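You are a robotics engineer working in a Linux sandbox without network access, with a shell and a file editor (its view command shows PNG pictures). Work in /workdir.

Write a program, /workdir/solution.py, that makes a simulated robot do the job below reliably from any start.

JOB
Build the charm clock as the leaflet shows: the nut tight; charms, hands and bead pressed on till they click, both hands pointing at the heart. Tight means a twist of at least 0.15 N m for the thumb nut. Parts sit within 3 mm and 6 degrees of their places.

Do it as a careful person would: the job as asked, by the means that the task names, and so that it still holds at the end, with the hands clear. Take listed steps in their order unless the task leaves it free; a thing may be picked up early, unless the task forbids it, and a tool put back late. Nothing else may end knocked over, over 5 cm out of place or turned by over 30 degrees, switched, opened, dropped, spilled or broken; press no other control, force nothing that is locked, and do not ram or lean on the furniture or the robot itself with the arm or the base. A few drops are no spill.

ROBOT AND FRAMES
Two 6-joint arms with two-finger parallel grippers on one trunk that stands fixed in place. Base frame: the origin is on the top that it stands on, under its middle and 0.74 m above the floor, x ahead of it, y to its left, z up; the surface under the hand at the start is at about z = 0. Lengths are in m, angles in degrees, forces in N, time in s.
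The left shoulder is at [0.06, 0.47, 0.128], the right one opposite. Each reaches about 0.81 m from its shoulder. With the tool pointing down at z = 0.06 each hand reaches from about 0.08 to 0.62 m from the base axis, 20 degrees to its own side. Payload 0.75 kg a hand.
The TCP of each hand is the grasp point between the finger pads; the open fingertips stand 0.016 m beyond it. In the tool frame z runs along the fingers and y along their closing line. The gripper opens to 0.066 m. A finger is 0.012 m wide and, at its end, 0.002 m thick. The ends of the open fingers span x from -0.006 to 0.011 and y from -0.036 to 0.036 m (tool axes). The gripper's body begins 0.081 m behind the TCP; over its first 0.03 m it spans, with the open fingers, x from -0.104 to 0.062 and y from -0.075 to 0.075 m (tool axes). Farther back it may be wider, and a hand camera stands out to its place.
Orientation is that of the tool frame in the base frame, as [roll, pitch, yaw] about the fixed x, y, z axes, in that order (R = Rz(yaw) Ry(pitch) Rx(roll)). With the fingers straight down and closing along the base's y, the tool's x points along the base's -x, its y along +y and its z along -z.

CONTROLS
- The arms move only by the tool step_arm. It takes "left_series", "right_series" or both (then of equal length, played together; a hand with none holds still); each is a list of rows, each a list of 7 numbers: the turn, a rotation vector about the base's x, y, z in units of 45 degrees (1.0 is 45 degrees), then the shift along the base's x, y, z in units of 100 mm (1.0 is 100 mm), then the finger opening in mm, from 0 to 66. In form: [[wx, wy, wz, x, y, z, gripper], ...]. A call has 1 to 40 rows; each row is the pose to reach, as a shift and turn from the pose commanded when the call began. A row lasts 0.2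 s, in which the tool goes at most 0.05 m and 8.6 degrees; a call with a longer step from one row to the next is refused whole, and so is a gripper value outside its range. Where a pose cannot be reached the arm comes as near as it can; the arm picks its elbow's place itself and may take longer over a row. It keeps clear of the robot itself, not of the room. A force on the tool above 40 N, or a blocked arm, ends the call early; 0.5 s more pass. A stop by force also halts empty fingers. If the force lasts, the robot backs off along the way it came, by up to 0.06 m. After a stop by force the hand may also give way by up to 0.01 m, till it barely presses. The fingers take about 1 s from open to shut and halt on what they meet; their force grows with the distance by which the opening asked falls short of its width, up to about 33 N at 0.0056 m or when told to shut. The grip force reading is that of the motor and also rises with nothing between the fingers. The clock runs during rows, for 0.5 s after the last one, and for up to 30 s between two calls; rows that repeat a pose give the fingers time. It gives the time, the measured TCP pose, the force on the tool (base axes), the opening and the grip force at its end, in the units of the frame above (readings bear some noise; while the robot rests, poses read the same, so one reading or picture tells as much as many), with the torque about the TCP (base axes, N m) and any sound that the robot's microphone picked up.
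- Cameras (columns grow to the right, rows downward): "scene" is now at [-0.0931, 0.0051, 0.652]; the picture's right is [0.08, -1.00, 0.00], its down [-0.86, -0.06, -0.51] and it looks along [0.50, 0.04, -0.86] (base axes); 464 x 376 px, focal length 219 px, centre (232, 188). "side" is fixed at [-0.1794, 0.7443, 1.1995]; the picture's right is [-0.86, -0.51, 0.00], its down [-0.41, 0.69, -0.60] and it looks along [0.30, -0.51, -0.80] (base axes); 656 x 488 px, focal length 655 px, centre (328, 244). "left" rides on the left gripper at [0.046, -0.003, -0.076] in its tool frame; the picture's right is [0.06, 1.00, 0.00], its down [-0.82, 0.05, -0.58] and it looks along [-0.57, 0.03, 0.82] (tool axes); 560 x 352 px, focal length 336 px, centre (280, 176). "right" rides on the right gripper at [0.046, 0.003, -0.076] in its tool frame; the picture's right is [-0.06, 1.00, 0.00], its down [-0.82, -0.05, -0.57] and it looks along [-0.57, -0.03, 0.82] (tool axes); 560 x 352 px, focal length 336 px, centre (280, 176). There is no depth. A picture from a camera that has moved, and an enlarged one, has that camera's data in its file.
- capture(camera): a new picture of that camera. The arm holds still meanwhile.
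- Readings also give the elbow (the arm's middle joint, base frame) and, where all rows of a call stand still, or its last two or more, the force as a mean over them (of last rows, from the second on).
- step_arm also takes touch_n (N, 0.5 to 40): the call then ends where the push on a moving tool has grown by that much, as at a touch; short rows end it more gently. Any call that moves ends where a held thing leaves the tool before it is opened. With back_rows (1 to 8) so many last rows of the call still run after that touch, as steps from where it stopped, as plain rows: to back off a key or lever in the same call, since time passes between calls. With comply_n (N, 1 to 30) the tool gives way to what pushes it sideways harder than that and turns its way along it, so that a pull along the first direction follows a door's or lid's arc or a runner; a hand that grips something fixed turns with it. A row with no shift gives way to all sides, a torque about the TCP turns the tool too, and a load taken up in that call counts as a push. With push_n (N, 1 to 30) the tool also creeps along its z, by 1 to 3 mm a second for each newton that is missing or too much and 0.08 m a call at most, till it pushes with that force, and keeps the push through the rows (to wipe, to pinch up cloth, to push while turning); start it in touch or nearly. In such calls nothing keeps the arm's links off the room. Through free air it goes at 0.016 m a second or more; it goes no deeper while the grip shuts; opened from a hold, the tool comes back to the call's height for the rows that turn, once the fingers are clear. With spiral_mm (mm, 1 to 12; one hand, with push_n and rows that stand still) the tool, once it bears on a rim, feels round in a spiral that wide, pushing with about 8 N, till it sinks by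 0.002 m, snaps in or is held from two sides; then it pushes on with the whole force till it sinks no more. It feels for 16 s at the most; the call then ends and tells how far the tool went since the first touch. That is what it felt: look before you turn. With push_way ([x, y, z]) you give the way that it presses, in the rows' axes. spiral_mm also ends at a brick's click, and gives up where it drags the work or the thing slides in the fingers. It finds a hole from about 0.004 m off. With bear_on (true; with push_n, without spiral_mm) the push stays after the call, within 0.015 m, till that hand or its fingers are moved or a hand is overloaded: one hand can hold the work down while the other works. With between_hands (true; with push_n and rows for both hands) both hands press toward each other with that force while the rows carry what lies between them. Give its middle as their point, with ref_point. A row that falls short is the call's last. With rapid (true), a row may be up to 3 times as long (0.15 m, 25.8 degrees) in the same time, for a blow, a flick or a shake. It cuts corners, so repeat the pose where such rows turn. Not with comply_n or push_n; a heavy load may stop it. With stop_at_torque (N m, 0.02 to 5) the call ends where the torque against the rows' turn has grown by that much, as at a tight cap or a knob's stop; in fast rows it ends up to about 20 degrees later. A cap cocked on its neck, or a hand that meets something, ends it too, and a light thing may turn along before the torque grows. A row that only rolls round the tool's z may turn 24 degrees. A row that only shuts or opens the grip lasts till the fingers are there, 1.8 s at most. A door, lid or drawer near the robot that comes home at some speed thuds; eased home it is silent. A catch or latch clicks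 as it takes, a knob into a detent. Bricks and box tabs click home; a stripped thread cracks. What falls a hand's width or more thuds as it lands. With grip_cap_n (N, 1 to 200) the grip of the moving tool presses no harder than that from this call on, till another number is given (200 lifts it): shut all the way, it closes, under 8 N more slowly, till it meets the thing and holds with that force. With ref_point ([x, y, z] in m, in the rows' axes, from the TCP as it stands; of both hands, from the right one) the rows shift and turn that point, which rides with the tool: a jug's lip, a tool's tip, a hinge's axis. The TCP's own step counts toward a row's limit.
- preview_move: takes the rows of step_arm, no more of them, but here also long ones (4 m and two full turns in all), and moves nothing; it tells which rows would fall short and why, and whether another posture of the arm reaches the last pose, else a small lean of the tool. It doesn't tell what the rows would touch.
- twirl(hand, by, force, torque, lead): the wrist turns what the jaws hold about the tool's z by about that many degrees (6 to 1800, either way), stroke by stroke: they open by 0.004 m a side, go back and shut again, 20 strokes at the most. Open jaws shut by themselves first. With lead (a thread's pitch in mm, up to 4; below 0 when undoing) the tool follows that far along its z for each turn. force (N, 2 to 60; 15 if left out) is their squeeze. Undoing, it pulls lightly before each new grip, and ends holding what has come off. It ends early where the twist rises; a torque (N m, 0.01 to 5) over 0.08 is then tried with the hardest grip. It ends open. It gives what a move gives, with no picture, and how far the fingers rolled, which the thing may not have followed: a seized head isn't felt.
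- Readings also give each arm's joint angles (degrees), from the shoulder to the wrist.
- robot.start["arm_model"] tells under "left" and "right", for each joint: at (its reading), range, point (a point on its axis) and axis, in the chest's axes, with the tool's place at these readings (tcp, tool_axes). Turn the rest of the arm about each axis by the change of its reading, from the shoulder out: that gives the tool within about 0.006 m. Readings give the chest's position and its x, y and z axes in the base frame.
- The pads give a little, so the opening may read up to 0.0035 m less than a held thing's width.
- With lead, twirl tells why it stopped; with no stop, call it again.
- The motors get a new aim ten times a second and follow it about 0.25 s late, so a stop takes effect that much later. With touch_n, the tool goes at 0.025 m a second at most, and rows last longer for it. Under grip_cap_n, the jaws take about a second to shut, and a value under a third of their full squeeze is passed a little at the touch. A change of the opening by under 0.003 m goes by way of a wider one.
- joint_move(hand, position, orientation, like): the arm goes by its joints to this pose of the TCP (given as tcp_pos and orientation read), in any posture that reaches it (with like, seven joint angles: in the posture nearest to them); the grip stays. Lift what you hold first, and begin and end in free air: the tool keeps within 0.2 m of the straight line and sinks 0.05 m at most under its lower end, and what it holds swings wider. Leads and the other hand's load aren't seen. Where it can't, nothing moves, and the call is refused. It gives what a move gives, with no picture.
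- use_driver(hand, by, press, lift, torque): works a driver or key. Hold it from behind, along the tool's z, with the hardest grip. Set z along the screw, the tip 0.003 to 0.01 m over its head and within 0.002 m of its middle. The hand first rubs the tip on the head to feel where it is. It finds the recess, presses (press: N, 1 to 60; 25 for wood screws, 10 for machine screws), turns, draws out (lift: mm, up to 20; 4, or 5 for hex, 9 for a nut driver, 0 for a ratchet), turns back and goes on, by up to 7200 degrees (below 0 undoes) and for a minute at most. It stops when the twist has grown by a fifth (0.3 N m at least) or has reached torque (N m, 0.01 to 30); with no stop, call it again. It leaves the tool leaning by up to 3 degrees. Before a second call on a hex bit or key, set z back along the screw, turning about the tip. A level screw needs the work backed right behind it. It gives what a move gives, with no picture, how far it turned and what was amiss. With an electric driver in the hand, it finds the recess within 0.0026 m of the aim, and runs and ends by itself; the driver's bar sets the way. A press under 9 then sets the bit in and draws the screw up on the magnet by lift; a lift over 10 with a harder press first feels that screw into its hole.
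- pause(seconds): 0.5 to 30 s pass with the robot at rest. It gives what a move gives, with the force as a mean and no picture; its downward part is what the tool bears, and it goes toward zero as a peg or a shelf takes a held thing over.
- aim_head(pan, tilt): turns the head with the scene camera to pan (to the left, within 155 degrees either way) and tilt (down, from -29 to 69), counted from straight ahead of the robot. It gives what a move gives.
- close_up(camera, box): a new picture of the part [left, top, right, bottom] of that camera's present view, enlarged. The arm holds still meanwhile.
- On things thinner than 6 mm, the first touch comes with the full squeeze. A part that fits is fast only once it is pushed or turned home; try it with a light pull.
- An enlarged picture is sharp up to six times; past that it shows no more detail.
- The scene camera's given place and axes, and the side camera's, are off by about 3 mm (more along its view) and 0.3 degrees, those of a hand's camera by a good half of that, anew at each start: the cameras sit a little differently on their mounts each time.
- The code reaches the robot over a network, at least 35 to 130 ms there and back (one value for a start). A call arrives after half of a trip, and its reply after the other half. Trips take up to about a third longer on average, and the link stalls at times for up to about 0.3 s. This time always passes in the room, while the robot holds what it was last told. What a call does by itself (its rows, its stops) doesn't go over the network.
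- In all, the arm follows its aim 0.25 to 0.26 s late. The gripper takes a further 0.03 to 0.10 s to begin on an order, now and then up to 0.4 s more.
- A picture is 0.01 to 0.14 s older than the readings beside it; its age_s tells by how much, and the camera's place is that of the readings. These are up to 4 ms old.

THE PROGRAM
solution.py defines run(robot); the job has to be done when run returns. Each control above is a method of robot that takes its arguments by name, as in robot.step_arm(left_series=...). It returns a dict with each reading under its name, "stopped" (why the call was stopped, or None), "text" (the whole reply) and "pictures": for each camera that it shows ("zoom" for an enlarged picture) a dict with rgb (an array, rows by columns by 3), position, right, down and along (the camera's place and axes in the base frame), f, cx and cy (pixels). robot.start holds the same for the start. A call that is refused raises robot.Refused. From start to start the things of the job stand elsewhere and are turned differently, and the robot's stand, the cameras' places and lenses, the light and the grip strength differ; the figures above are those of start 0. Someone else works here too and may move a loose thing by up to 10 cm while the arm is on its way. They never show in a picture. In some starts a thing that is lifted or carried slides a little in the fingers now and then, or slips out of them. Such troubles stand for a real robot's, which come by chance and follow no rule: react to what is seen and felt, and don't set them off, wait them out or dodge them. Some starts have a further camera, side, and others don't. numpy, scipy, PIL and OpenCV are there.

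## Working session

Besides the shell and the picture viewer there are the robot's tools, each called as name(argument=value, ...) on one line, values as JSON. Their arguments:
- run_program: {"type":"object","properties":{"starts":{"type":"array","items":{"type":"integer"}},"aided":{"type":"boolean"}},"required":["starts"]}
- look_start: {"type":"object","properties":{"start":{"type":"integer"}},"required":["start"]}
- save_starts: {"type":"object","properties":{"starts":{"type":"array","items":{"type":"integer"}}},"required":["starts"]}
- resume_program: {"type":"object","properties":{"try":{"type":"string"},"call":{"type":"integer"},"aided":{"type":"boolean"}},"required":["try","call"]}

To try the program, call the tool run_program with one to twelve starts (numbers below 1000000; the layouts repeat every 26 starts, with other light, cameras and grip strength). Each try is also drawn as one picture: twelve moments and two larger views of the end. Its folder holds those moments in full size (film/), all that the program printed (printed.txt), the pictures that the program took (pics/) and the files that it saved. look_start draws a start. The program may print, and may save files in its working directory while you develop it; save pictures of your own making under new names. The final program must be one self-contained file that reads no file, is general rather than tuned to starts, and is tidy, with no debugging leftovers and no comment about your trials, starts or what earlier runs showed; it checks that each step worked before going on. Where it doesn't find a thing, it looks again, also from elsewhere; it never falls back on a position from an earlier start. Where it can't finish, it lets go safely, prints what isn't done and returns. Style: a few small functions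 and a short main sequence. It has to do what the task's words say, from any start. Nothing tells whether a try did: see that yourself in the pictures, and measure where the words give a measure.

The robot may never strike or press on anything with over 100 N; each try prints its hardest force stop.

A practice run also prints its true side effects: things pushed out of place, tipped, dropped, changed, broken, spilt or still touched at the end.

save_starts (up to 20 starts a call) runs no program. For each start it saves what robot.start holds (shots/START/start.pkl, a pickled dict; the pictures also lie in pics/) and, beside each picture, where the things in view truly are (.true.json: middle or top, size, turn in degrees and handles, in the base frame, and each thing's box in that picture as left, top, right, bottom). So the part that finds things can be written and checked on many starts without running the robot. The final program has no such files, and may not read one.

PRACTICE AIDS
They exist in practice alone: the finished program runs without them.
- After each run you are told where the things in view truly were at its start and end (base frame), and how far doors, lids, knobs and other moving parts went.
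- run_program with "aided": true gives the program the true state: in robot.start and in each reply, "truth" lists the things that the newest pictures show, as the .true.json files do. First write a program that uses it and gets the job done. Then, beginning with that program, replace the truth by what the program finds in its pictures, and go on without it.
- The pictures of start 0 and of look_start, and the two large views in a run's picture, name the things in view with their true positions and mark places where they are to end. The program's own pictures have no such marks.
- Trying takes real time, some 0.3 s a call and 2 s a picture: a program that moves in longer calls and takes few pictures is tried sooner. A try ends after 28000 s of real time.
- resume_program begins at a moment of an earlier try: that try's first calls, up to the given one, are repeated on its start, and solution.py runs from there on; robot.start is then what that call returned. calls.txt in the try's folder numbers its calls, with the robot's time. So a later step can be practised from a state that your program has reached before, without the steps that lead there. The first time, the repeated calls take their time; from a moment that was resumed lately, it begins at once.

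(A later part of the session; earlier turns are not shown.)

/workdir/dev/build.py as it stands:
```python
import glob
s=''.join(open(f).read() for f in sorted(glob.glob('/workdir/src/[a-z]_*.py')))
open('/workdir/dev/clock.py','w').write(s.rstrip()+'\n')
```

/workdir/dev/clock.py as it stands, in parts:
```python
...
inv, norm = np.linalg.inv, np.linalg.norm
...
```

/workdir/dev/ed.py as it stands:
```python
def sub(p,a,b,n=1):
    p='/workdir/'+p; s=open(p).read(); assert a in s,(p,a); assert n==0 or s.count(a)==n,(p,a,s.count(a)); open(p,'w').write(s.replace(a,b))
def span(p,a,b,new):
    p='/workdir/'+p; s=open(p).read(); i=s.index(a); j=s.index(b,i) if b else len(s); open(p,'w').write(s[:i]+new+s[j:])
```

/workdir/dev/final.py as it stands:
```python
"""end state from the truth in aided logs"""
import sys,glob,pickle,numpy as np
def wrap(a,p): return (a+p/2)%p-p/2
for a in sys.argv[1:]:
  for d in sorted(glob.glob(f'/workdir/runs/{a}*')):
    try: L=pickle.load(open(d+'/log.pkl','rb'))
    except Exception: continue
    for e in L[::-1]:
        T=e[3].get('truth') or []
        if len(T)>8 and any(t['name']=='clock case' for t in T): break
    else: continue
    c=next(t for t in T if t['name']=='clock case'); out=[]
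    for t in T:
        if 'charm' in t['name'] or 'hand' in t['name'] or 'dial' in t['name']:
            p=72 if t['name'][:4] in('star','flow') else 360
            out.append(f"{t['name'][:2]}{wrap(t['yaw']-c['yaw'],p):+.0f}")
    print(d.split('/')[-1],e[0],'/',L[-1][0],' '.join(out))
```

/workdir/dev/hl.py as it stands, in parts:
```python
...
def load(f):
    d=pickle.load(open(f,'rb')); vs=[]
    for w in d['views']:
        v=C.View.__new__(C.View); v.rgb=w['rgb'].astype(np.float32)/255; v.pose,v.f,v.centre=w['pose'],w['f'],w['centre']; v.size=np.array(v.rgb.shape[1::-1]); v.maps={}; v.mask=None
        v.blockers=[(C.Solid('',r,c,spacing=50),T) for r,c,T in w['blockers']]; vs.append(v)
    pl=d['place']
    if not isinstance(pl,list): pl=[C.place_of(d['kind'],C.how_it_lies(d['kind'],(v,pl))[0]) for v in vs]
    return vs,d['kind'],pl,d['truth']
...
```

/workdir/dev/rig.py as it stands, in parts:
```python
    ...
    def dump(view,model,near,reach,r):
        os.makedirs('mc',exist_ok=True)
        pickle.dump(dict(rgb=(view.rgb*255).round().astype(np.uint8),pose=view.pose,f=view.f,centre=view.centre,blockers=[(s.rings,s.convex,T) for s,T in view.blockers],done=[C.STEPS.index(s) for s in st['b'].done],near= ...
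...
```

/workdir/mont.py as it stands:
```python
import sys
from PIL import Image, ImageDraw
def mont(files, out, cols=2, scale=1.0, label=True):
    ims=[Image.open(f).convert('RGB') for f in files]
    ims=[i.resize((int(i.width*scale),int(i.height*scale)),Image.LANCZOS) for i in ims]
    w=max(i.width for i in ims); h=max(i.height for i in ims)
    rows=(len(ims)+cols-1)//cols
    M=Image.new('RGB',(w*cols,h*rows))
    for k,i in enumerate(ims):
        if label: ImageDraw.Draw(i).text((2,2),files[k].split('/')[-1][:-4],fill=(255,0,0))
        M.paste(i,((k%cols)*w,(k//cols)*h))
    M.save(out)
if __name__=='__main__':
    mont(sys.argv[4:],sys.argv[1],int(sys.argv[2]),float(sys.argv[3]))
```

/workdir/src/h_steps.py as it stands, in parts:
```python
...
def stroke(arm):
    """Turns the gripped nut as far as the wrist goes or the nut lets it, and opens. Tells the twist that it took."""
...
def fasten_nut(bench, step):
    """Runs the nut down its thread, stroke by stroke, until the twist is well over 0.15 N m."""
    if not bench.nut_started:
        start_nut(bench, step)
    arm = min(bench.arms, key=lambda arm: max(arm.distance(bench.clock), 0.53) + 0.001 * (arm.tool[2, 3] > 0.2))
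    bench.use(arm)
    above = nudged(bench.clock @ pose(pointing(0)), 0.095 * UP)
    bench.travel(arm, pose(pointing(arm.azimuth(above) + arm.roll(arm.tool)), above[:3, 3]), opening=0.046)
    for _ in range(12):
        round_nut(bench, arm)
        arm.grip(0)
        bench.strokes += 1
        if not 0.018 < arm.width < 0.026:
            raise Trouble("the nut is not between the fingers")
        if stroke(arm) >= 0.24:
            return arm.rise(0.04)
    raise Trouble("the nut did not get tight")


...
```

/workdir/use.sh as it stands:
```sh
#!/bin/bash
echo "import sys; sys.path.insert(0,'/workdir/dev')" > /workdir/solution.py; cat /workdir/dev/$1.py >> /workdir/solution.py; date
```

```bash
cd /workdir && cat > dev/nut_t.py <<'E'
import sys,glob,pickle,numpy as np,re
for a in sys.argv[1:]:
  for d in sorted(glob.glob(f'/workdir/runs/{a}*')):
    try: L={e[0]:e for e in pickle.load(open(d+'/log.pkl','rb'))}
    except Exception: continue
    out=[]; free=[]; r0=None
    for l in open(d+'/out.txt'):
        m=re.match(r'\[(\d+)\|.*twirl (\d+) roll (\S+).*Fz(\S+) Tz(\S+) w\S+ *(STOP)?',l)
        if not m or m[2] not in('5','324'): continue
        if m[2]=='324' and not m[6]: free.append(float(m[5])); continue
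        T={t['name']:t for t in L[int(m[1])][3].get('truth') or []}
        if 'thumb nut' not in T or 'clock case' not in T: out.append(f'?:{m[5]}'); continue
        rel=T['thumb nut']['yaw']-T['clock case']['yaw']; c=T['clock case']['yaw']
        if r0 is None: r0,c0=rel,c
        out.append(f"{'S' if m[6] else ''}{(r0-rel+180)%360-180:.0f}/{(c0-c+180)%360-180:.0f}:{m[5]}")
    print(d.split('/')[-1],f'free {np.mean(free):.2f}',' '.join(out))
E
python3 dev/nut_t.py 048 056
```

```text
048_start312 free 0.01 S0/0:-0.12 1/0:0.22 3/0:0.36
048_start314 free 0.02 S0/0:0.02 1/-1:0.26 4/-1:0.40
048_start315 free 0.01 S0/0:-0.16 0/0:0.17 0/1:0.26 3/1:0.35
048_start316 free 0.04 S0/0:-0.06 0/1:0.22 2/1:0.33
048_start317 free 0.05 S0/0:-0.04 1/0:0.28 1/0:0.37
048_start318 free 0.03 S0/0:-0.07 0/0:0.26 2/2:0.33
048_start320 free 0.03 S0/0:-0.03 0/0:0.30 2/1:0.36
048_start321 free 0.02 S0/0:-0.05 0/0:0.19 0/1:0.28 0/1:0.26 1/1:0.18 1/1:0.10
048_start322 free 0.00 S0/0:-0.12 2/0:0.17 6/0:0.25 10/0:0.34
048_start324 free 0.02 S0/0:-0.06 0/0:0.32
048_start332 free 0.03 S0/0:-0.06 0/0:0.24 3/0:0.31 6/0:0.33
048_start334 free 0.03 S0/0:-0.07 0/0:0.26 2/0:0.30 5/0:0.37
056_start1001 free 0.02 S0/0:-0.12 1/0:0.15 4/0:0.23 7/0:0.25 7/0:0.18 7/0:0.16
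056_start1003 free 0.01 S0/0:-0.17 0/-1:0.10 0/0:0.16 0/0:0.20 0/0:0.18 1/0:0.26
056_start1006 free 0.04 S0/0:-0.22 -1/0:0.14 0/0:0.30 3/0:0.38
```

```bash
cd /workdir && cat > dev/pop_t.py <<'E'
import glob,re,collections,numpy as np
rows=[]
for f in sorted(glob.glob('runs/04[2-9]_*/out.txt')+glob.glob('runs/05[4-9]*/out.txt')+glob.glob('runs/06*/out.txt')):
    L=open(f).read().split('\n'); pick=None
    for i,l in enumerate(L):
        m=re.search(r'PICK (.*) (left|right) cost (\S+) .* y(\S+) t\S+ heading (\S+) tilt (\S+)',l)
        if m: pick=m.groups(); snap=None
        if 'snap' in l and ('cmd' in l or 'SPIRAL' in l): snap=i
        if ' release roll' in l and pick and snap and i-snap<7:
            seg=[x for x in L[snap:i+4] if 'cmd[' in x or 'SPIRAL' in x]
            pop=[k for k,x in enumerate(seg) if 'pop' in x]
            rows.append((f[5:-8],pick,seg,pop)); snap=None
c=collections.Counter((r[1][0],bool(r[3])) for r in rows); print({k:(c[k,True],c[k,True]+c[k,False]) for k in set(k for k,_ in c)})
import pickle; pickle.dump(rows,open('/tmp/pops.pkl','wb'))
for r in rows:
    if r[3] and 'hand' in r[1][0]:
        print(r[0],r[1][:2],'rel',round((float(r[1][4])-float(r[1][3])+180)%360-180),'tilt',r[1][5])
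        for x in r[2][:r[3][0]+1]: print('   ',re.sub(r' +',' ',x)[:110])
E
python3 dev/pop_t.py
```

```text
{'heart': (0, 24), 'blue flower': (5, 97), 'star': (2, 71), 'minute hand': (0, 45), 'pink flower': (2, 94), 'hour hand': (1, 46), 'bead': (0, 45)}
046_start278 ('hour hand', 'left') rel 0 tilt 0
    [696|791s] l cmd[ 0.1 -0.0 -3.5]0° got[-0.2 -0.2 -3.4] z66.5 F[-0.7 0.4 5.6] Tz0.00 w15.0 snap
    [697|792s] l cmd[ 0.0 0.0 -3.5]0° got[ 0.1 -0.1 -0.4] z66.1 F[-2.6 4.9 18.0] Tz0.03 w15.0 
    [698|793s] l cmd[0.0 0.0 7.2]0° got[-0.6 1.5 0.0] z66.1 F[ 0.4 -1.7 -1.1] Tz0.02 w15.0 pop
```

```bash
cd /workdir && python3 - <<'E'
import pickle,re,numpy as np
rows=pickle.load(open('/tmp/pops.pkl','rb'))
for r in rows:
    if r[3] and 'hand' not in r[1][0]:
        print(r[0],r[1][:2],'tilt',r[1][5])
        for x in r[2][:r[3][0]+1]: print('   ',re.sub(r' +',' ',x)[:100])
def P(x):
    m=re.search(r'cmd\[(.*?)\].*got\[(.*?)\] z\S+ F\[(.*?)\]',x); return [np.array(g.split(),float) for g in m.groups()] if m else None
E=[]
for r in rows:
    s=[P(x) for x in r[2]]
    for k,p in enumerate(s):
        if p and 0<p[0][2]<20 and k and s[k-1]: E.append((s[k-1][2][2],p[0][2],p[1][2],p[2][2],np.linalg.norm(p[1][:2]),k in r[3]))
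E=np.array(E); print(len(E))
for lo,hi in ((6,9),(9,12),(12,15),(15,18),(18,40)):
    e=E[(E[:,0]>=lo)&(E[:,0]<hi)]; print(lo,hi,len(e),'pops',e[:,5].sum(),'F after',np.percentile(e[:,3],[10,50,90]).round(1),'dz',np.percentile(e[:,2],[10,50,90]).round(1))
E
```

```text
046_start267 ('star', 'right') tilt -10
    [330|374s] r cmd[-0.3 -0.1 -3.5]0° got[ 0.2 0.4 -2.1] z48.9 F[-0.4 0.4 2.8] Tz0.01 w24.5 snap
    [331|375s] r cmd[ 0.0 0.0 -3.5]0° got[ 0.1 0.1 -0.4] z48.5 F[-1.0 -3.4 10.0] Tz0.02 w24.5 
    [332|376s] r cmd[0.0 0.0 4.0]0° got[0.0 0.0 0.0] z48.5 F[ 0.0 -1.0 6.7] Tz0.00 w24.5 
    [333|377s] r cmd[0.0 0.0 0.0]0° got[ 2.9 -1.9 -0.1] z48.4 F[ 0.5 -2.0 3.8] Tz0.05 w31.3 pop
046_start267 ('blue flower', 'left') tilt -28
    [456|526s] l cmd[-0.1 0.3 -3.5]0° got[-0.6 0.2 -2.9] z50.7 F[-0.4 -0.4 3.0] Tz0.09 w26.2 snap
    [457|527s] l cmd[ 0.0 0.0 -3.5]0° got[-0.2 -0.1 -0.5] z50.2 F[-3.2 -0.1 13.7] Tz0.14 w26.2 
    [458|528s] l cmd[0.0 0.0 5.5]0° got[0.1 0.0 0.1] z50.3 F[ 0.8 -1.3 4.7] Tz0.03 w26.2 
    [459|529s] l cmd[0.0 0.0 0.0]0° got[-0.1 0.1 0.2] z50.5 F[ 1.1 -0.9 -0.3] Tz0.06 w33.6 pop
046_start267 ('blue flower', 'right') tilt -28
    [525|593s] r cmd[-0.2 -0.6 -3.5]0° got[ 0.0 0.0 -2.2] z50.2 F[-1.2 -4.5 10.7] Tz0.03 w26.5 snap
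    [526|594s] r cmd[0.0 0.0 4.3]0° got[0.0 0.0 0.0] z50.2 F[-0.4 -1.4 4.5] Tz-0.01 w26.5 
    [527|595s] r cmd[0.0 0.0 0.0]0° got[-2.6 1.5 0.1] z50.3 F[0.6 2.7 6.0] Tz-0.02 w33.5 pop
046_start274 ('star', 'right') tilt 0
    [402|451s] r cmd[0.0 0.0 5.3]0° got[0.0 0.0 0.0] z45.1 F[-2.4 -4.1 5.5] Tz-0.05 w24.4 snap
    [403|452s] r cmd[0.0 0.0 0.0]0° got[-0.3 -0.2 0.3] z45.4 F[-0.8 -0.2 -0.1] Tz0.01 w31.5 pop
046_start276 ('pink flower', 'right') tilt 0
    [539|524s] r cmd[ 0.1 -0.2 -3.5]0° got[ 0.3 0.1 -1.2] z47.5 F[-0.2 -0.1 7.8] Tz0.00 w26.5 snap
    [540|525s] r cmd[0.0 0.0 3.1]0° got[0.0 0.0 0.0] z47.5 F[-0.3 -0.3 4.7] Tz0.01 w26.5 
    [541|526s] r cmd[0.0 0.0 0.0]0° got[ 0.0 -0.1 -0.2] z47.3 F[1.3 1.1 1.3] Tz-0.02 w33.5 
    [542|527s] r cmd[ 0.0 0.0 40.0]0° got[-2.0 -3.7 18.6] z65.9 F[-0.3 0.1 -2.0] Tz0.01 w33.5 pop
048_start316 ('blue flower', 'right') tilt 0
    [413|456s] r cmd[ 0.6 0.1 -3.5]0° got[ 0.0 -0.2 -2.7] z47.6 F[-0.5 -0.9 4.3] Tz0.00 w26.5 snap
    [414|457s] r cmd[ 0.0 0.0 -3.5]0° got[-0.2 -0.2 -0.5] z47.1 F[-2.5 -3.8 10.6] Tz-0.01 w26.5 
    [415|458s] r cmd[0.0 0.0 4.2]0° got[0.0 0.0 0.0] z47.1 F[-3.4 -3.9 9.1] Tz-0.01 w26.5 
    [416|459s] r cmd[0.0 0.0 0.0]0° got[0.1 0.1 0.2] z47.3 F[-1.2 -1.0 0.7] Tz-0.02 w33.4 pop
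048_start316 ('blue flower', 'right') tilt -10
    [491|534s] r cmd[ 0.0 0.0 -3.5]0° got[0.0 0.0 0.0] z48.6 F[-1.2 -3.6 11.3] Tz-0.03 w26.6 snap
    [492|535s] r cmd[0.0 0.0 4.5]0° got[0.0 0.0 0.1] z48.7 F[0.2 0.2 4.0] Tz0.02 w26.6 pop
048_start317 ('blue flower', 'right') tilt -20
    [489|465s] r cmd[-0.1 -0.3 -3.5]0° got[ 0.1 0.0 -2.7] z49.7 F[1.4 3.2 4.7] Tz-0.03 w26.2 snap
    [490|466s] r cmd[ 0.0 0.0 -3.5]0° got[ 0.0 0.1 -0.1] z49.6 F[-1.2 0.4 11.6] Tz-0.05 w26.2 
    [491|467s] r cmd[0.0 0.0 4.6]0° got[0.0 0.0 0.0] z49.6 F[0.3 0.1 5.4] Tz0.01 w26.2 
    [492|468s] r cmd[0.0 0.0 0.0]0° got[-0.1 -0.2 -0.4] z49.2 F[-1.3 -0.8 1.0] Tz0.04 w33.4 
    [493|469s] r cmd[ 0.0 0.0 40.0]0° got[ 0.5 -3.4 21.8] z71.0 F[-1.3 -0.4 -0.8] Tz0.04 w33.4 pop
048_start334 ('pink flower', 'right') tilt 0
    [441|464s] r cmd[-0.2 0.0 -3.5]0° got[ 0.3 0.0 -0.9] z47.0 F[-1.8 -2.7 15.0] Tz-0.04 w26.1 snap
    [442|465s] r cmd[0.0 0.0 6.0]0° got[-0.1 0.0 0.0] z47.0 F[0.8 0.6 1.4] Tz-0.03 w26.1 
    [443|466s] r cmd[0.0 0.0 0.0]0° got[-0.3 0.1 -0.1] z46.9 F[0.4 0.8 0.9] Tz0.04 w33.2 
    [444|467s] r cmd[ 0.0 0.0 40.0]0° got[-1.3 -3.8 28.7] z75.6 F[ 0.2 0.6 -1.8] Tz-0.02 w33.2 pop
381
6 9 109 pops 0.0 F after [1.4 4.  6.6] dz [0.  0.  0.1]
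9 12 143 pops 1.0 F after [1.4 4.6 6.6] dz [0.  0.  0.1]
12 15 111 pops 0.0 F after [1.5 4.7 6.6] dz [0.  0.  0.1]
15 18 12 pops 0.0 F after [-1.1  2.3  6.1] dz [0.  0.  0.1]
18 40 6 pops 1.0 F after [-4.4 -0.7  1.7] dz [0.  0.2 0.6]
```

```bash
cd /workdir && awk '$1>640 && $1<800 {if($4=="step_arm") printf "%.1f ",$2-t; else printf "%s%s", substr($4,1,2), ($4=="capture"? $1" ":" ")} {t=$2}' runs/055_start1006/calls.txt | fold -w 200; echo; ls runs/055_start1006/pics | grep png | sort -n | awk -F_ '$1>620' | tr '\n' ' ' | sed 's/.png//g'
```

```text
ca641 1.0 0.7 0.8 1.0 1.1 2.8 ca648 cl cl 3.3 ca652 4.1 ca654 pr pr pr pr 3.7 ca660 1.0 0.8 ca663 0.8 0.7 ca666 1.2 0.7 1.3 1.2 5.4 1.6 ca673 cl cl 3.2 ca677 4.1 ca679 pr pr pr pr 1.1 ca685 1.1 0.7 ca
688 1.0 0.8 0.7 ca692 1.0 3.9 0.8 0.8 0.7 0.8 0.8 0.7 0.8 0.8 0.9 1.2 pr pr 3.2 ca708 1.1 0.8 ca711 1.0 0.8 0.8 ca715 1.0 0.8 3.3 ca719 1.1 0.8 ca722 0.9 0.8 0.7 0.8 0.8 0.8 0.7 0.8 0.8 0.7 0.8 1.0 1.
2 2.8 ca737 cl cl 3.2 ca741 4.1 ca743 pr pr pr pr 3.7 ca749 1.0 0.8 ca752 0.8 0.7 ca755 1.2 ca757 1.0 ca759 1.6 ca761 1.1 0.8 ca764 0.9 0.8 0.8 0.7 0.8 0.8 0.7 0.8 0.8 0.7 0.8 0.8 0.9 1.2 ca779 ca780 
2.4 ca782 cl cl cl cl cl cl cl pr pr pr 2.9 ca794 1.1 ca796 1.0 0.9 ca799 
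622_left 624_left 632_left 633_left 637_left 640_left 644_left 648_left 652_left 668_scene 669_zoom 670_zoom 672_left 674_left 680_left 683_left 686_left 693_scene 694_zoom 695_zoom 697_left 699_left 705_left 708_left 711_left 718_scene 719_zoom 720_zoom 722_left 724_left 730_left 733_left 737_left 753_left 757_left 761_left 765_left 768_left 783_scene 784_zoom 785_zoom 787_left 789_left 795_left 798_left 801_left 803_left 805_left 807_left 810_left 825_left 826_left 828_scene 829_zoom 830_zoom 831_zoom 832_zoom 833_zoom 834_zoom 835_zoom 840_left 842_left 845_left 848_left 852_left 863_left 864_left 868_left 871_left 874_left 878_left 882_left 883_zoom 886_left 887_zoom 889_left 890_zoom 900_scene 901_zoom 
```

```bash
cd /workdir && python3 mont.py m.png 3 0.75 runs/055_start1006/pics/{652_left,686_left,711_left,737_left,768_left,810_left}.png
```

```text
(no output)
```

View /workdir/m.png

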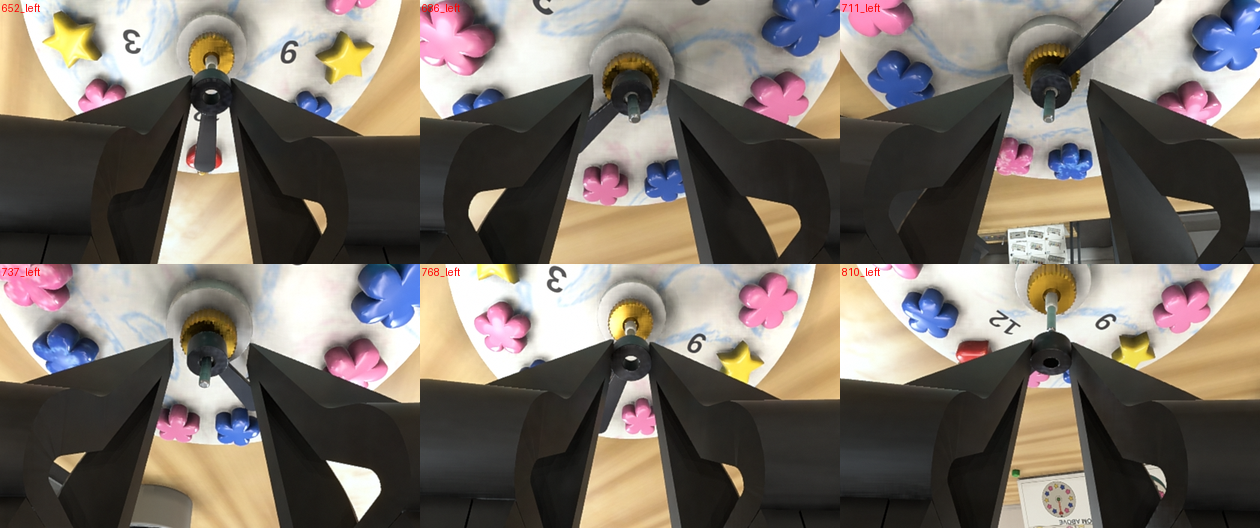

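```bash
cd /workdir && cat > /tmp/e.py <<'E'
import sys; sys.path.insert(0,'dev')
from ed import *
sub('src/h_steps.py','''    """Runs the nut down its thread, stroke by stroke, until the twist is well over 0.15 N m."""''','''    """Runs the nut down its thread until the twist is well over 0.15 N m: 0.24 in one stroke, or 0.2 in two."""''')
sub('src/h_steps.py','''above[:3, 3]), opening=0.046)
    for _ in range(12):''','''above[:3, 3]), opening=0.046)
    twists = []
    for _ in range(12):''')
sub('src/h_steps.py','''        if stroke(arm) >= 0.24:
''','''        twists.append(stroke(arm))
        if twists[-1] >= 0.24 or sum(twist >= 0.2 for twist in twists) == 2:
''')
E
python3 /tmp/e.py && python3 dev/build.py && python3 dev/lint.py && ./use.sh full
```

```text
0 long lines []
triple blanks 0
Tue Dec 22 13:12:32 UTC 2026
```

run_program(starts=[1001,1006,1007,1008,1009,1010,1011,1013], aided=true)

```text
start 1001: the program ran to its end; ended at 743 s after 814 calls; force stops 0; side effects: none; picture: runs/057_start1001/film.png
truly, at the start (base frame, m): clock case middle [0.228, 0.03, 0.037], turned 88.0 degrees; clock dial middle [0.225, 0.336, 0.016], turned 1.0 degrees; thumb nut middle [0.051, 0.29, 0.005], turned 136.0 degrees; flower charm middle [0.118, -0.217, 0.006], turned -78.0 degrees; star charm middle [0.153, -0.159, 0.006], turned 146.0 degrees; flower charm middle [0.209, -0.27, 0.006], turned -89.0 degrees; heart charm middle [0.239, -0.385, 0.006], turned -119.0 degrees; flower charm middle [0.254, -0.135, 0.006], turned -40.0 degrees; flower charm middle [0.269, -0.211, 0.006], turned -53.0 degrees; star charm middle [0.264, -0.285, 0.006], turned -3.0 degrees; flower charm middle [0.349, -0.332, 0.006], turned 164.0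 degrees; flower charm middle [0.378, -0.072, 0.006], turned -138.0 degrees; star charm middle [0.327, -0.183, 0.006], turned -178.0 degrees; flower charm middle [0.404, -0.252, 0.006], turned -146.0 degrees; flower charm middle [0.18, -0.406, 0.006], turned -172.0 degrees; hour hand middle [0.221, 0.209, 0.005], turned -35.0 degrees
truly, at the end (base frame, m): clock case middle [0.206, 0.061, 0.037], turned 88.0 degrees; clock dial middle [0.206, 0.061, 0.032], turned 88.0 degrees; thumb nut middle [0.206, 0.061, 0.044], turned 148.0 degrees; flower charm middle [0.167, -0.002, 0.036], turned -56.0 degrees; star charm middle [0.208, 0.136, 0.036], turned 160.0 degrees; flower charm middle [0.172, 0.126, 0.036], turned -56.0 degrees; heart charm middle [0.132, 0.064, 0.036], turned 88.0 degrees; flower charm middle [0.241, -0.005, 0.036], turned -56.0 degrees; flower charm middle [0.269, 0.021, 0.036], turned -56.0 degrees; star charm middle [0.281, 0.059, 0.036], turned 16.0 degrees; flower charm middle [0.271, 0.095, 0.036], turned -128.0 degrees; flower charm middle [0.143, 0.1, 0.036], turned -128.0 degrees; star charm middle [0.202, -0.014, 0.036], turned -127.0 degrees; flower charm middle [0.245, 0.123, 0.036], turned -128.0 degrees; flower charm middle [0.141, 0.028, 0.036], turned 88.0 degrees; hour hand middle [0.187, 0.062, 0.055], turned 88.0 degrees
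pink flower at 2: the pink flower slipped out
hour hand: the hour hand popped off again
The clock is built.

start 1006: the program ran to its end; ended at 655 s after 672 calls; force stops 0; side effects: none; picture: runs/057_start1006/film.png
truly, at the start (base frame, m): clock case middle [0.183, 0.202, 0.037], turned -154.0 degrees; clock dial middle [0.297, 0.591, 0.016], turned -169.0 degrees; thumb nut middle [0.43, 0.29, 0.005], turned 151.0 degrees; flower charm middle [0.197, 0.006, 0.006], turned -127.0 degrees; star charm middle [0.226, -0.049, 0.006], turned -87.0 degrees; flower charm middle [0.116, -0.078, 0.006], turned -53.0 degrees; heart charm middle [0.26, -0.18, 0.006], turned 26.0 degrees; flower charm middle [0.455, 0.1, 0.006], turned 16.0 degrees; flower charm middle [0.328, -0.008, 0.006], turned -49.0 degrees; star charm middle [0.272, 0.015, 0.006], turned 8.0 degrees; flower charm middle [0.337, -0.142, 0.006], turned 12.0 degrees; flower charm middle [0.389, 0.108, 0.006], turned 143.0 degrees; star charm middle [0.423, -0.071, 0.006], turned 73.0 degrees; flower charm middle [0.5, -0.142, 0.006], turned 159.0 degrees; flower charm middle [0.574, -0.227, 0.006], turned -163.0 degrees; hour hand middle [0.379, 0.297, 0.005], turned -16.0 degrees
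truly, at the end (base frame, m): clock case middle [0.164, 0.24, 0.037], turned -152.0 degrees; clock dial middle [0.164, 0.241, 0.032], turned -153.0 degrees; thumb nut middle [0.164, 0.24, 0.044], turned 99.0 degrees; flower charm middle [0.089, 0.244, 0.036], turned -152.0 degrees; star charm middle [0.13, 0.305, 0.036], turned -79.0 degrees; flower charm middle [0.102, 0.28, 0.036], turned -80.0 degrees; heart charm middle [0.198, 0.175, 0.036], turned -151.0 degrees; flower charm middle [0.125, 0.178, 0.036], turned -8.0 degrees; flower charm middle [0.168, 0.315, 0.036], turned -8.0 degrees; star charm middle [0.1, 0.206, 0.036], turned -11.0 degrees; flower charm middle [0.204, 0.304, 0.036], turned 64.0 degrees; flower charm middle [0.16, 0.167, 0.036], turned 136.0 degrees; star charm middle [0.23, 0.276, 0.036], turned 65.0 degrees; flower charm middle [0.237, 0.237, 0.036], turned -152.0 degrees; flower charm middle [0.227, 0.2, 0.036], turned -80.0 degrees; hour hand middle [0.173, 0.223, 0.055], turned -152.0 degrees
The clock is built.

start 1007: the program ran to its end; ended at 719 s after 853 calls; force stops 0; side effects: none; picture: runs/057_start1007/film.png
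truly, at the start (base frame, m): clock case middle [0.268, 0.018, 0.037], turned -91.0 degrees; clock dial middle [0.349, 0.412, 0.016], turned -168.0 degrees; thumb nut middle [0.273, 0.15, 0.005], turned -176.0 degrees; flower charm middle [0.117, 0.005, 0.006], turned 66.0 degrees; star charm middle [0.158, -0.139, 0.006], turned 103.0 degrees; flower charm middle [0.105, -0.26, 0.006], turned -151.0 degrees; heart charm middle [0.051, -0.285, 0.006], turned -48.0 degrees; flower charm middle [0.228, -0.124, 0.006], turned 88.0 degrees; flower charm middle [0.229, -0.186, 0.006], turned -33.0 degrees; star charm middle [0.373, -0.255, 0.006], turned 43.0 degrees; flower charm middle [0.086, -0.344, 0.006], turned -62.0 degrees; flower charm middle [0.305, -0.165, 0.006], turned 72.0 degrees; star charm middle [0.388, -0.129, 0.006], turned 144.0 degrees; flower charm middle [0.293, -0.266, 0.006], turned -161.0 degrees; flower charm middle [0.342, -0.356, 0.006], turned -175.0 degrees; hour hand middle [0.2, 0.194, 0.005], turned -32.0 degrees
truly, at the end (base frame, m): clock case middle [0.262, 0.018, 0.037], turned -82.0 degrees; clock dial middle [0.262, 0.018, 0.032], turned -81.0 degrees; thumb nut middle [0.262, 0.018, 0.044], turned 159.0 degrees; flower charm middle [0.235, -0.05, 0.036], turned 62.0 degrees; star charm middle [0.188, 0.008, 0.036], turned 134.0 degrees; flower charm middle [0.307, -0.04, 0.036], turned -154.0 degrees; heart charm middle [0.335, 0.029, 0.036], turned -82.0 degrees; flower charm middle [0.216, 0.077, 0.036], turned 62.0 degrees; flower charm middle [0.194, 0.045, 0.036], turned -9.0 degrees; star charm middle [0.273, -0.054, 0.036], turned 62.0 degrees; flower charm middle [0.319, 0.065, 0.036], turned 135.0 degrees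; flower charm middle [0.289, 0.088, 0.036], turned 63.0 degrees; star charm middle [0.25, 0.092, 0.036], turned 135.0 degrees; flower charm middle [0.33, -0.009, 0.036], turned -154.0 degrees; flower charm middle [0.203, -0.028, 0.036], turned -153.0 degrees; hour hand middle [0.281, 0.021, 0.055], turned -81.0 degrees
pink flower at 11: the fingers did not get around the pink flower
The clock is built.

start 1008: the program ran to its end; ended at 691 s after 742 calls; force stops 0; side effects: none; picture: runs/057_start1008/film.png
truly, at the start (base frame, m): clock case middle [0.395, -0.015, 0.037], turned -91.0 degrees; clock dial middle [0.314, 0.274, 0.022], turned 122.0 degrees; thumb nut middle [0.47, 0.358, 0.005], turned 85.0 degrees; flower charm middle [0.245, -0.223, 0.006], turned 105.0 degrees; star charm middle [0.19, -0.19, 0.006], turned -53.0 degrees; flower charm middle [0.146, -0.302, 0.006], turned 58.0 degrees; heart charm middle [0.288, -0.311, 0.006], turned 91.0 degrees; flower charm middle [0.361, -0.176, 0.006], turned -12.0 degrees; flower charm middle [0.242, -0.128, 0.006], turned 55.0 degrees; star charm middle [0.334, -0.333, 0.006], turned 10.0 degrees; flower charm middle [0.22, -0.305, 0.006], turned 176.0 degrees; flower charm middle [0.45, -0.158, 0.006], turned -143.0 degrees; star charm middle [0.4, -0.268, 0.006], turned 167.0 degrees; flower charm middle [0.514, -0.201, 0.006], turned -138.0 degrees; flower charm middle [0.523, -0.279, 0.006], turned -4.0 degrees; hour hand middle [0.257, 0.086, 0.005], turned 29.0 degrees
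truly, at the end (base frame, m): clock case middle [0.386, -0.041, 0.037], turned -89.0 degrees; clock dial middle [0.386, -0.042, 0.032], turned -88.0 degrees; thumb nut middle [0.386, -0.041, 0.044], turned 26.0 degrees; flower charm middle [0.351, -0.106, 0.036], turned 128.0 degrees; star charm middle [0.384, 0.031, 0.036], turned -88.0 degrees; flower charm middle [0.426, -0.104, 0.036], turned 56.0 degrees; heart charm middle [0.46, -0.04, 0.036], turned -89.0 degrees; flower charm middle [0.45, -0.003, 0.036], turned -16.0 degrees; flower charm middle [0.452, -0.076, 0.036], turned 55.0 degrees; star charm middle [0.313, -0.043, 0.036], turned 55.0 degrees; flower charm middle [0.322, -0.081, 0.036], turned -159.0 degrees; flower charm middle [0.421, 0.023, 0.036], turned -160.0 degrees; star charm middle [0.387, -0.116, 0.036], turned -160.0 degrees; flower charm middle [0.321, -0.008, 0.036], turned -84.0 degrees; flower charm middle [0.347, 0.022, 0.036], turned 127.0 degrees; hour hand middle [0.405, -0.041, 0.055], turned -88.0 degrees
blue flower at 7: the blue flower at 7 popped off again
hour hand: the hour hand has turned between the fingers
The clock is built.

start 1009: the program ran to its end; ended at 747 s after 751 calls; force stops 0; side effects: none; picture: runs/057_start1009/film.png
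truly, at the start (base frame, m): clock case middle [0.199, 0.023, 0.037], turned 63.0 degrees; clock dial middle [0.483, 0.37, 0.018], turned 35.0 degrees; thumb nut middle [0.252, -0.243, 0.005], turned 104.0 degrees; flower charm middle [0.262, -0.18, 0.006], turned 111.0 degrees; star charm middle [0.295, -0.338, 0.006], turned 52.0 degrees; flower charm middle [0.192, -0.294, 0.006], turned 170.0 degrees; heart charm middle [0.418, -0.362, 0.006], turned 25.0 degrees; flower charm middle [0.403, -0.113, 0.006], turned -78.0 degrees; flower charm middle [0.331, -0.262, 0.006], turned -12.0 degrees; star charm middle [0.351, -0.346, 0.006], turned 4.0 degrees; flower charm middle [0.387, -0.422, 0.006], turned 8.0 degrees; flower charm middle [0.467, -0.188, 0.006], turned -81.0 degrees; star charm middle [0.411, -0.207, 0.006], turned 170.0 degrees; flower charm middle [0.408, -0.261, 0.006], turned -138.0 degrees; flower charm middle [0.463, -0.48, 0.006], turned 151.0 degrees; hour hand middle [0.225, 0.208, 0.005], turned 28.0 degrees
truly, at the end (base frame, m): clock case middle [0.197, 0.011, 0.037], turned 70.0 degrees; clock dial middle [0.197, 0.011, 0.032], turned 69.0 degrees; thumb nut middle [0.197, 0.011, 0.044], turned 124.0 degrees; flower charm middle [0.149, 0.069, 0.036], turned 142.0 degrees; star charm middle [0.266, -0.014, 0.036], turned 69.0 degrees; flower charm middle [0.123, -0.001, 0.036], turned -147.0 degrees; heart charm middle [0.128, 0.037, 0.036], turned 70.0 degrees; flower charm middle [0.209, -0.063, 0.036], turned -75.0 degrees; flower charm middle [0.255, 0.058, 0.036], turned -2.0 degrees; star charm middle [0.171, -0.057, 0.036], turned 70.0 degrees; flower charm middle [0.185, 0.085, 0.036], turned 69.0 degrees; flower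 charm middle [0.244, -0.047, 0.036], turned -76.0 degrees; star charm middle [0.222, 0.08, 0.036], turned -147.0 degrees; flower charm middle [0.14, -0.037, 0.036], turned -74.0 degrees; flower charm middle [0.269, 0.023, 0.036], turned -147.0 degrees; hour hand middle [0.179, 0.017, 0.055], turned 70.0 degrees
star at 3: the star is not where it was
blue flower at 7: the blue flower at 7 popped off again
bead: the bead did not click
The clock is built.

start 1010: the program ran to its end; ended at 903 s after 999 calls; force stops 0; side effects: none; picture: runs/057_start1010/film.png
truly, at the start (base frame, m): clock case middle [0.321, -0.059, 0.037], turned -86.0 degrees; clock dial middle [0.29, 0.363, 0.01], turned -134.0 degrees; thumb nut middle [0.361, 0.208, 0.005], turned -42.0 degrees; flower charm middle [0.137, -0.149, 0.006], turned 39.0 degrees; star charm middle [0.163, -0.205, 0.006], turned 100.0 degrees; flower charm middle [0.201, -0.351, 0.006], turned 144.0 degrees; heart charm middle [0.27, -0.438, 0.006], turned 122.0 degrees; flower charm middle [0.337, -0.249, 0.006], turned -92.0 degrees; flower charm middle [0.373, -0.313, 0.006], turned -49.0 degrees; star charm middle [0.226, -0.276, 0.006], turned 30.0 degrees; flower charm middle [0.144, -0.362, 0.006], turned 31.0 degrees; flower charm middle [0.386, -0.215, 0.006], turned -113.0 degrees; star charm middle [0.441, -0.282, 0.006], turned 96.0 degrees; flower charm middle [0.452, -0.419, 0.006], turned -160.0 degrees; flower charm middle [0.419, -0.472, 0.006], turned 20.0 degrees; hour hand middle [0.151, 0.058, 0.005], turned 21.0 degrees
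truly, at the end (base frame, m): clock case middle [0.292, -0.088, 0.037], turned -82.0 degrees; clock dial middle [0.292, -0.087, 0.032], turned -83.0 degrees; thumb nut middle [0.292, -0.088, 0.044], turned -89.0 degrees; flower charm middle [0.322, -0.019, 0.036], turned -12.0 degrees; star charm middle [0.282, -0.012, 0.036], turned 133.0 degrees; flower charm middle [0.247, -0.028, 0.036], turned -154.0 degrees; heart charm middle [0.365, -0.078, 0.036], turned -83.0 degrees; flower charm middle [0.337, -0.147, 0.036], turned -82.0 degrees; flower charm middle [0.361, -0.116, 0.036], turned -12.0 degrees; star charm middle [0.219, -0.095, 0.036], turned 61.0 degrees; flower charm middle [0.35, -0.042, 0.036], turned 133.0 degrees; flower charm middle [0.263, -0.156, 0.036], turned -83.0 degrees; star charm middle [0.3, -0.159, 0.036], turned 133.0 degrees; flower charm middle [0.224, -0.059, 0.036], turned -84.0 degrees; flower charm middle [0.233, -0.13, 0.036], turned 61.0 degrees; hour hand middle [0.311, -0.085, 0.055], turned -84.0 degrees
star at 3: the star at 3 popped off again
star at 9: the star slipped out
pink flower at 5: the pink flower is not where it was
hour hand: the hour hand has turned between the fingers
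The clock is built.

start 1011: the program ran to its end; ended at 695 s after 737 calls; force stops 0; side effects: none; picture: runs/057_start1011/film.png
truly, at the start (base frame, m): clock case middle [0.406, -0.024, 0.037], turned -94.0 degrees; clock dial middle [0.182, 0.261, 0.014], turned 59.0 degrees; thumb nut middle [0.553, 0.163, 0.005], turned 0.0 degrees; flower charm middle [0.264, -0.132, 0.006], turned -145.0 degrees; star charm middle [0.263, -0.245, 0.006], turned 27.0 degrees; flower charm middle [0.171, -0.345, 0.006], turned -89.0 degrees; heart charm middle [0.252, -0.359, 0.006], turned 137.0 degrees; flower charm middle [0.37, -0.201, 0.006], turned -122.0 degrees; flower charm middle [0.378, -0.274, 0.006], turned 116.0 degrees; star charm middle [0.309, -0.35, 0.006], turned 25.0 degrees; flower charm middle [0.456, -0.453, 0.006], turned 67.0 degrees; flower charm middle [0.439, -0.193, 0.006], turned -123.0 degrees; star charm middle [0.482, -0.284, 0.006], turned 64.0 degrees; flower charm middle [0.499, -0.345, 0.006], turned 89.0 degrees; flower charm middle [0.396, -0.419, 0.006], turned -31.0 degrees; hour hand middle [0.322, 0.189, 0.005], turned 36.0 degrees
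truly, at the end (base frame, m): clock case middle [0.395, -0.045, 0.037], turned -89.0 degrees; clock dial middle [0.394, -0.046, 0.032], turned -89.0 degrees; thumb nut middle [0.395, -0.045, 0.044], turned -36.0 degrees; flower charm middle [0.458, -0.082, 0.036], turned -161.0 degrees; star charm middle [0.321, -0.046, 0.036], turned 55.0 degrees; flower charm middle [0.432, -0.11, 0.036], turned -89.0 degrees; heart charm middle [0.468, -0.045, 0.036], turned -89.0 degrees; flower charm middle [0.356, 0.017, 0.036], turned -89.0 degrees; flower charm middle [0.43, 0.019, 0.036], turned 127.0 degrees; star charm middle [0.396, -0.119, 0.036], turned 54.0 degrees; flower charm middle [0.33, -0.083, 0.036], turned 127.0 degrees; flower charm middle [0.33, -0.011, 0.036], turned -89.0 degrees; star charm middle [0.392, 0.029, 0.036], turned 128.0 degrees; flower charm middle [0.358, -0.11, 0.036], turned 126.0 degrees; flower charm middle [0.459, -0.008, 0.036], turned -16.0 degrees; hour hand middle [0.414, -0.045, 0.055], turned -90.0 degrees
pink flower at 8: the pink flower at 8 popped off again
The clock is built.

start 1013: the program ran to its end; ended at 693 s after 737 calls; force stops 0; side effects: none; picture: runs/057_start1013/film.png
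truly, at the start (base frame, m): clock case middle [0.34, -0.023, 0.037], turned -83.0 degrees; clock dial middle [0.211, 0.275, 0.013], turned -172.0 degrees; thumb nut middle [0.34, 0.121, 0.005], turned 110.0 degrees; flower charm middle [0.183, -0.129, 0.006], turned 24.0 degrees; star charm middle [0.276, -0.193, 0.006], turned 130.0 degrees; flower charm middle [0.166, -0.329, 0.006], turned -60.0 degrees; heart charm middle [0.331, -0.416, 0.006], turned -152.0 degrees; flower charm middle [0.333, -0.168, 0.006], turned -73.0 degrees; flower charm middle [0.279, -0.25, 0.006], turned -11.0 degrees; star charm middle [0.37, -0.312, 0.006], turned -13.0 degrees; flower charm middle [0.252, -0.309, 0.006], turned 56.0 degrees; flower charm middle [0.351, -0.219, 0.006], turned -14.0 degrees; star charm middle [0.436, -0.238, 0.006], turned -22.0 degrees; flower charm middle [0.32, -0.337, 0.006], turned -102.0 degrees; flower charm middle [0.476, -0.431, 0.006], turned -138.0 degrees; minute hand middle [0.321, 0.292, 0.004], turned 0.0 degrees
truly, at the end (base frame, m): clock case middle [0.331, -0.031, 0.037], turned -84.0 degrees; clock dial middle [0.331, -0.03, 0.032], turned -85.0 degrees; thumb nut middle [0.331, -0.031, 0.044], turned 91.0 degrees; flower charm middle [0.265, 0.002, 0.036], turned 59.0 degrees; star charm middle [0.336, -0.103, 0.036], turned 132.0 degrees; flower charm middle [0.271, -0.072, 0.036], turned -13.0 degrees; heart charm middle [0.405, -0.024, 0.036], turned -84.0 degrees; flower charm middle [0.392, 0.011, 0.036], turned -85.0 degrees; flower charm middle [0.3, -0.097, 0.036], turned -13.0 degrees; star charm middle [0.258, -0.035, 0.036], turned 59.0 degrees; flower charm middle [0.374, -0.09, 0.036], turned 59.0 degrees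; flower charm middle [0.364, 0.037, 0.036], turned -13.0 degrees; star charm middle [0.327, 0.043, 0.036], turned -13.0 degrees; flower charm middle [0.398, -0.063, 0.036], turned -85.0 degrees; flower charm middle [0.289, 0.03, 0.036], turned -85.0 degrees; hour hand middle [0.35, -0.029, 0.055], turned -86.0 degrees
heart at 12: the heart is not where it was
blue flower at 10: the blue flower at 10 popped off again
The clock is built.
```

```bash
cd /workdir && cp dev/clock.py solution.py; python3 dev/final.py 057; python3 dev/pop_t.py | head -1; python3 - <<'E'
import pickle,re,numpy as np
rows=pickle.load(open('/tmp/pops.pkl','rb'))
for r in rows:
    if r[3] and r[0].startswith('057'):
        print(r[0],r[1][:2],'tilt',r[1][5])
        L={e[0]:e for e in pickle.load(open('/workdir/runs/'+r[0]+'/log.pkl','rb'))}
        for x in r[2][:r[3][0]+1]:
            n=int(re.match(r'\[(\d+)',x)[1]); e=L[n]; tcp=np.array(e[3][r[1][1]+'_tcp_pos'])
            T=e[3].get('truth') or []; c=[t for t in T if t['name']=='clock dial']; p=sorted((t for t in T if 'charm' in t['name'] or 'hand' in t['name']),key=lambda t:np.linalg.norm(np.array(t['centre'])-tcp))[:1]
            print('   ',re.sub(r' +',' ',x)[:95],[(t['yaw'],t['tilt'],t['centre'][2]) for t in c+p])
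E
```

```text
057_start1001 814 / 814 cl+0 fl+0 st+0 fl+0 he+0 fl+0 fl+0 st+0 fl+0 fl+0 st+1 fl+0 fl+0 ho+0
057_start1006 672 / 672 cl-1 fl+0 st+1 fl+0 he+1 fl+0 fl+0 st-3 fl+0 fl+0 st+1 fl+0 fl+0 ho+0
057_start1007 853 / 853 cl+1 fl+0 st+0 fl+0 he+0 fl+0 fl+1 st+0 fl+1 fl+1 st+1 fl+0 fl+1 ho+1
057_start1008 742 / 742 cl+1 fl+1 st+1 fl+1 he+0 fl+1 fl+0 st+0 fl+2 fl+1 st+1 fl+5 fl+0 ho+1
057_start1009 751 / 751 cl-1 fl+0 st-1 fl-1 he+0 fl-1 fl+0 st+0 fl-1 fl-2 st-1 fl+0 fl-1 ho+0
057_start1010 999 / 999 cl-1 fl-2 st-1 fl+0 he-1 fl+0 fl-2 st-1 fl-1 fl-1 st-1 fl-2 fl-1 ho-2
057_start1011 737 / 737 cl+0 fl+0 st+0 fl+0 he+0 fl+0 fl+0 st-1 fl+0 fl+0 st+1 fl-1 fl+1 ho-1
057_start1013 737 / 737 cl-1 fl-1 st+0 fl-1 he+0 fl-1 fl-1 st-1 fl-1 fl-1 st-1 fl-1 fl-1 ho-2
{'star': (3, 96), 'hour hand': (2, 55), 'blue flower': (8, 132), 'minute hand': (0, 53), 'heart': (0, 32), 'pink flower': (3, 127), 'bead': (0, 53)}
057_start1001 ('hour hand', 'left') tilt 0
    [669|600s] l cmd[-0.1 0.3 -3.5]0° got[-0.2 0.0 -1.1] z70.1 F[-1.1 0.9 12.1] Tz-0.01 w14.9 snap [(88.0, 0, 0.032), (88.0, 2, 0.054)]
    [670|600s] l cmd[0.0 0.0 4.8]0° got[0.0 0.0 0.0] z70.1 F[ 1.8 -1.5 4.5] Tz-0.01 w14.9  [(88.0, 0, 0.032), (88.0, 2, 0.054)]
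    [671|602s] l cmd[0.0 0.0 0.0]0° got[0.0 0.0 0.1] z70.2 F[0.1 0.0 0.2] Tz0.00 w22.0  [(88.0, 0, 0.032), (88.0, 0, 0.055)]
    [672|603s] l cmd[ 0.0 0.0 40.0]0° got[-1.7 4.2 24.7] z94.9 F[ 0.7 -0.1 -2.0] Tz-0.04 w22.0 pop [(88.0, 0, 0.032), (88.0, 5, 0.054)]
057_start1008 ('blue flower', 'right') tilt -10
    [420|380s] r cmd[-0.1 0.1 -3.5]0° got[ 0.0 -0.2 -1.0] z46.1 F[-1.0 -1.1 4.7] Tz-0.03 w26.7 snap [(-89.0, 0, 0.032), (-89.0, 1, 0.036)]
    [421|381s] r cmd[ 0.0 0.0 -3.5]0° got[ 0.0 0.2 -0.1] z46.0 F[-2.2 -4.0 10.7] Tz0.05 w26.7 pop [(-89.0, 0, 0.032), (-89.0, 1, 0.036)]
057_start1009 ('blue flower', 'right') tilt 0
    [415|419s] r cmd[ 0.0 0.0 -3.5]0° got[0.0 0.0 0.0] z45.8 F[-3.8 -6.6 16.4] Tz0.02 w26.4 snap [(69.0, 0, 0.032), (-74.0, 1, 0.036)]
    [416|420s] r cmd[0.0 0.0 6.6]0° got[0.0 0.0 0.0] z45.8 F[-2.1 -3.7 4.2] Tz-0.04 w26.4  [(69.0, 0, 0.032), (-74.0, 1, 0.036)]
    [417|422s] r cmd[0.0 0.0 0.0]0° got[ 0.6 -0.6 0.1] z45.9 F[-0.1 -0.5 -0.8] Tz-0.01 w33.7 pop [(69.0, 0, 0.032), (-75.0, 0, 0.036)]
057_start1010 ('star', 'right') tilt 0
    [332|336s] r cmd[-0.3 -0.2 -3.5]0° got[0.1 0.2 0.0] z44.9 F[-1.0 -2.4 7.8] Tz0.00 w24.5 snap [(-83.0, 0, 0.032), (133.0, 1, 0.036)]
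    [333|336s] r cmd[0.0 0.0 3.1]0° got[0.0 0.0 0.0] z44.9 F[0.3 0.7 5.0] Tz0.02 w24.5 pop [(-83.0, 0, 0.032), (133.0, 1, 0.036)]
057_start1011 ('pink flower', 'right') tilt -10
    [526|488s] r cmd[-0.1 0.1 -3.5]0° got[-0.4 -0.1 -1.0] z49.4 F[-2.1 -2.1 5.6] Tz-0.03 w26.5 snap [(-89.0, 0, 0.032), (-89.0, 2, 0.036)]
    [527|488s] r cmd[ 0.0 0.0 -3.5]0° got[ 0.0 0.1 -0.2] z49.2 F[-2.3 -4.0 14.4] Tz-0.01 w26.5  [(-89.0, 0, 0.032), (-89.0, 1, 0.036)]
    [528|489s] r cmd[0.0 0.0 5.8]0° got[0.1 0.1 0.0] z49.2 F[-1.7 -3.8 6.7] Tz-0.03 w26.5  [(-89.0, 0, 0.032), (-89.0, 1, 0.036)]
    [529|491s] r cmd[0.0 0.0 0.0]0° got[-1.0 -0.9 0.2] z49.4 F[-2.3 -3.8 -0.8] Tz-0.01 w33.3 pop [(-89.0, 0, 0.032), (-89.0, 0, 0.036)]
057_start1013 ('blue flower', 'right') tilt -20
    [458|442s] r cmd[ 0.0 0.0 -3.5]0° got[ 0.0 0.0 -0.2] z48.3 F[-0.5 -0.6 12.5] Tz-0.11 w26.6 snap [(-86.0, 0, 0.032), (-13.0, 2, 0.036)]
    [459|443s] r cmd[0.0 0.0 5.0]0° got[0.0 0.0 0.0] z48.3 F[-0.2 0.2 5.4] Tz0.00 w26.8  [(-86.0, 0, 0.032), (-13.0, 2, 0.036)]
    [460|444s] r cmd[0.0 0.0 0.0]0° got[-1.2 0.6 0.3] z48.6 F[-0.6 -1.9 1.9] Tz0.04 w33.4 pop [(-86.0, 0, 0.032), (-13.0, 0, 0.036)]
```

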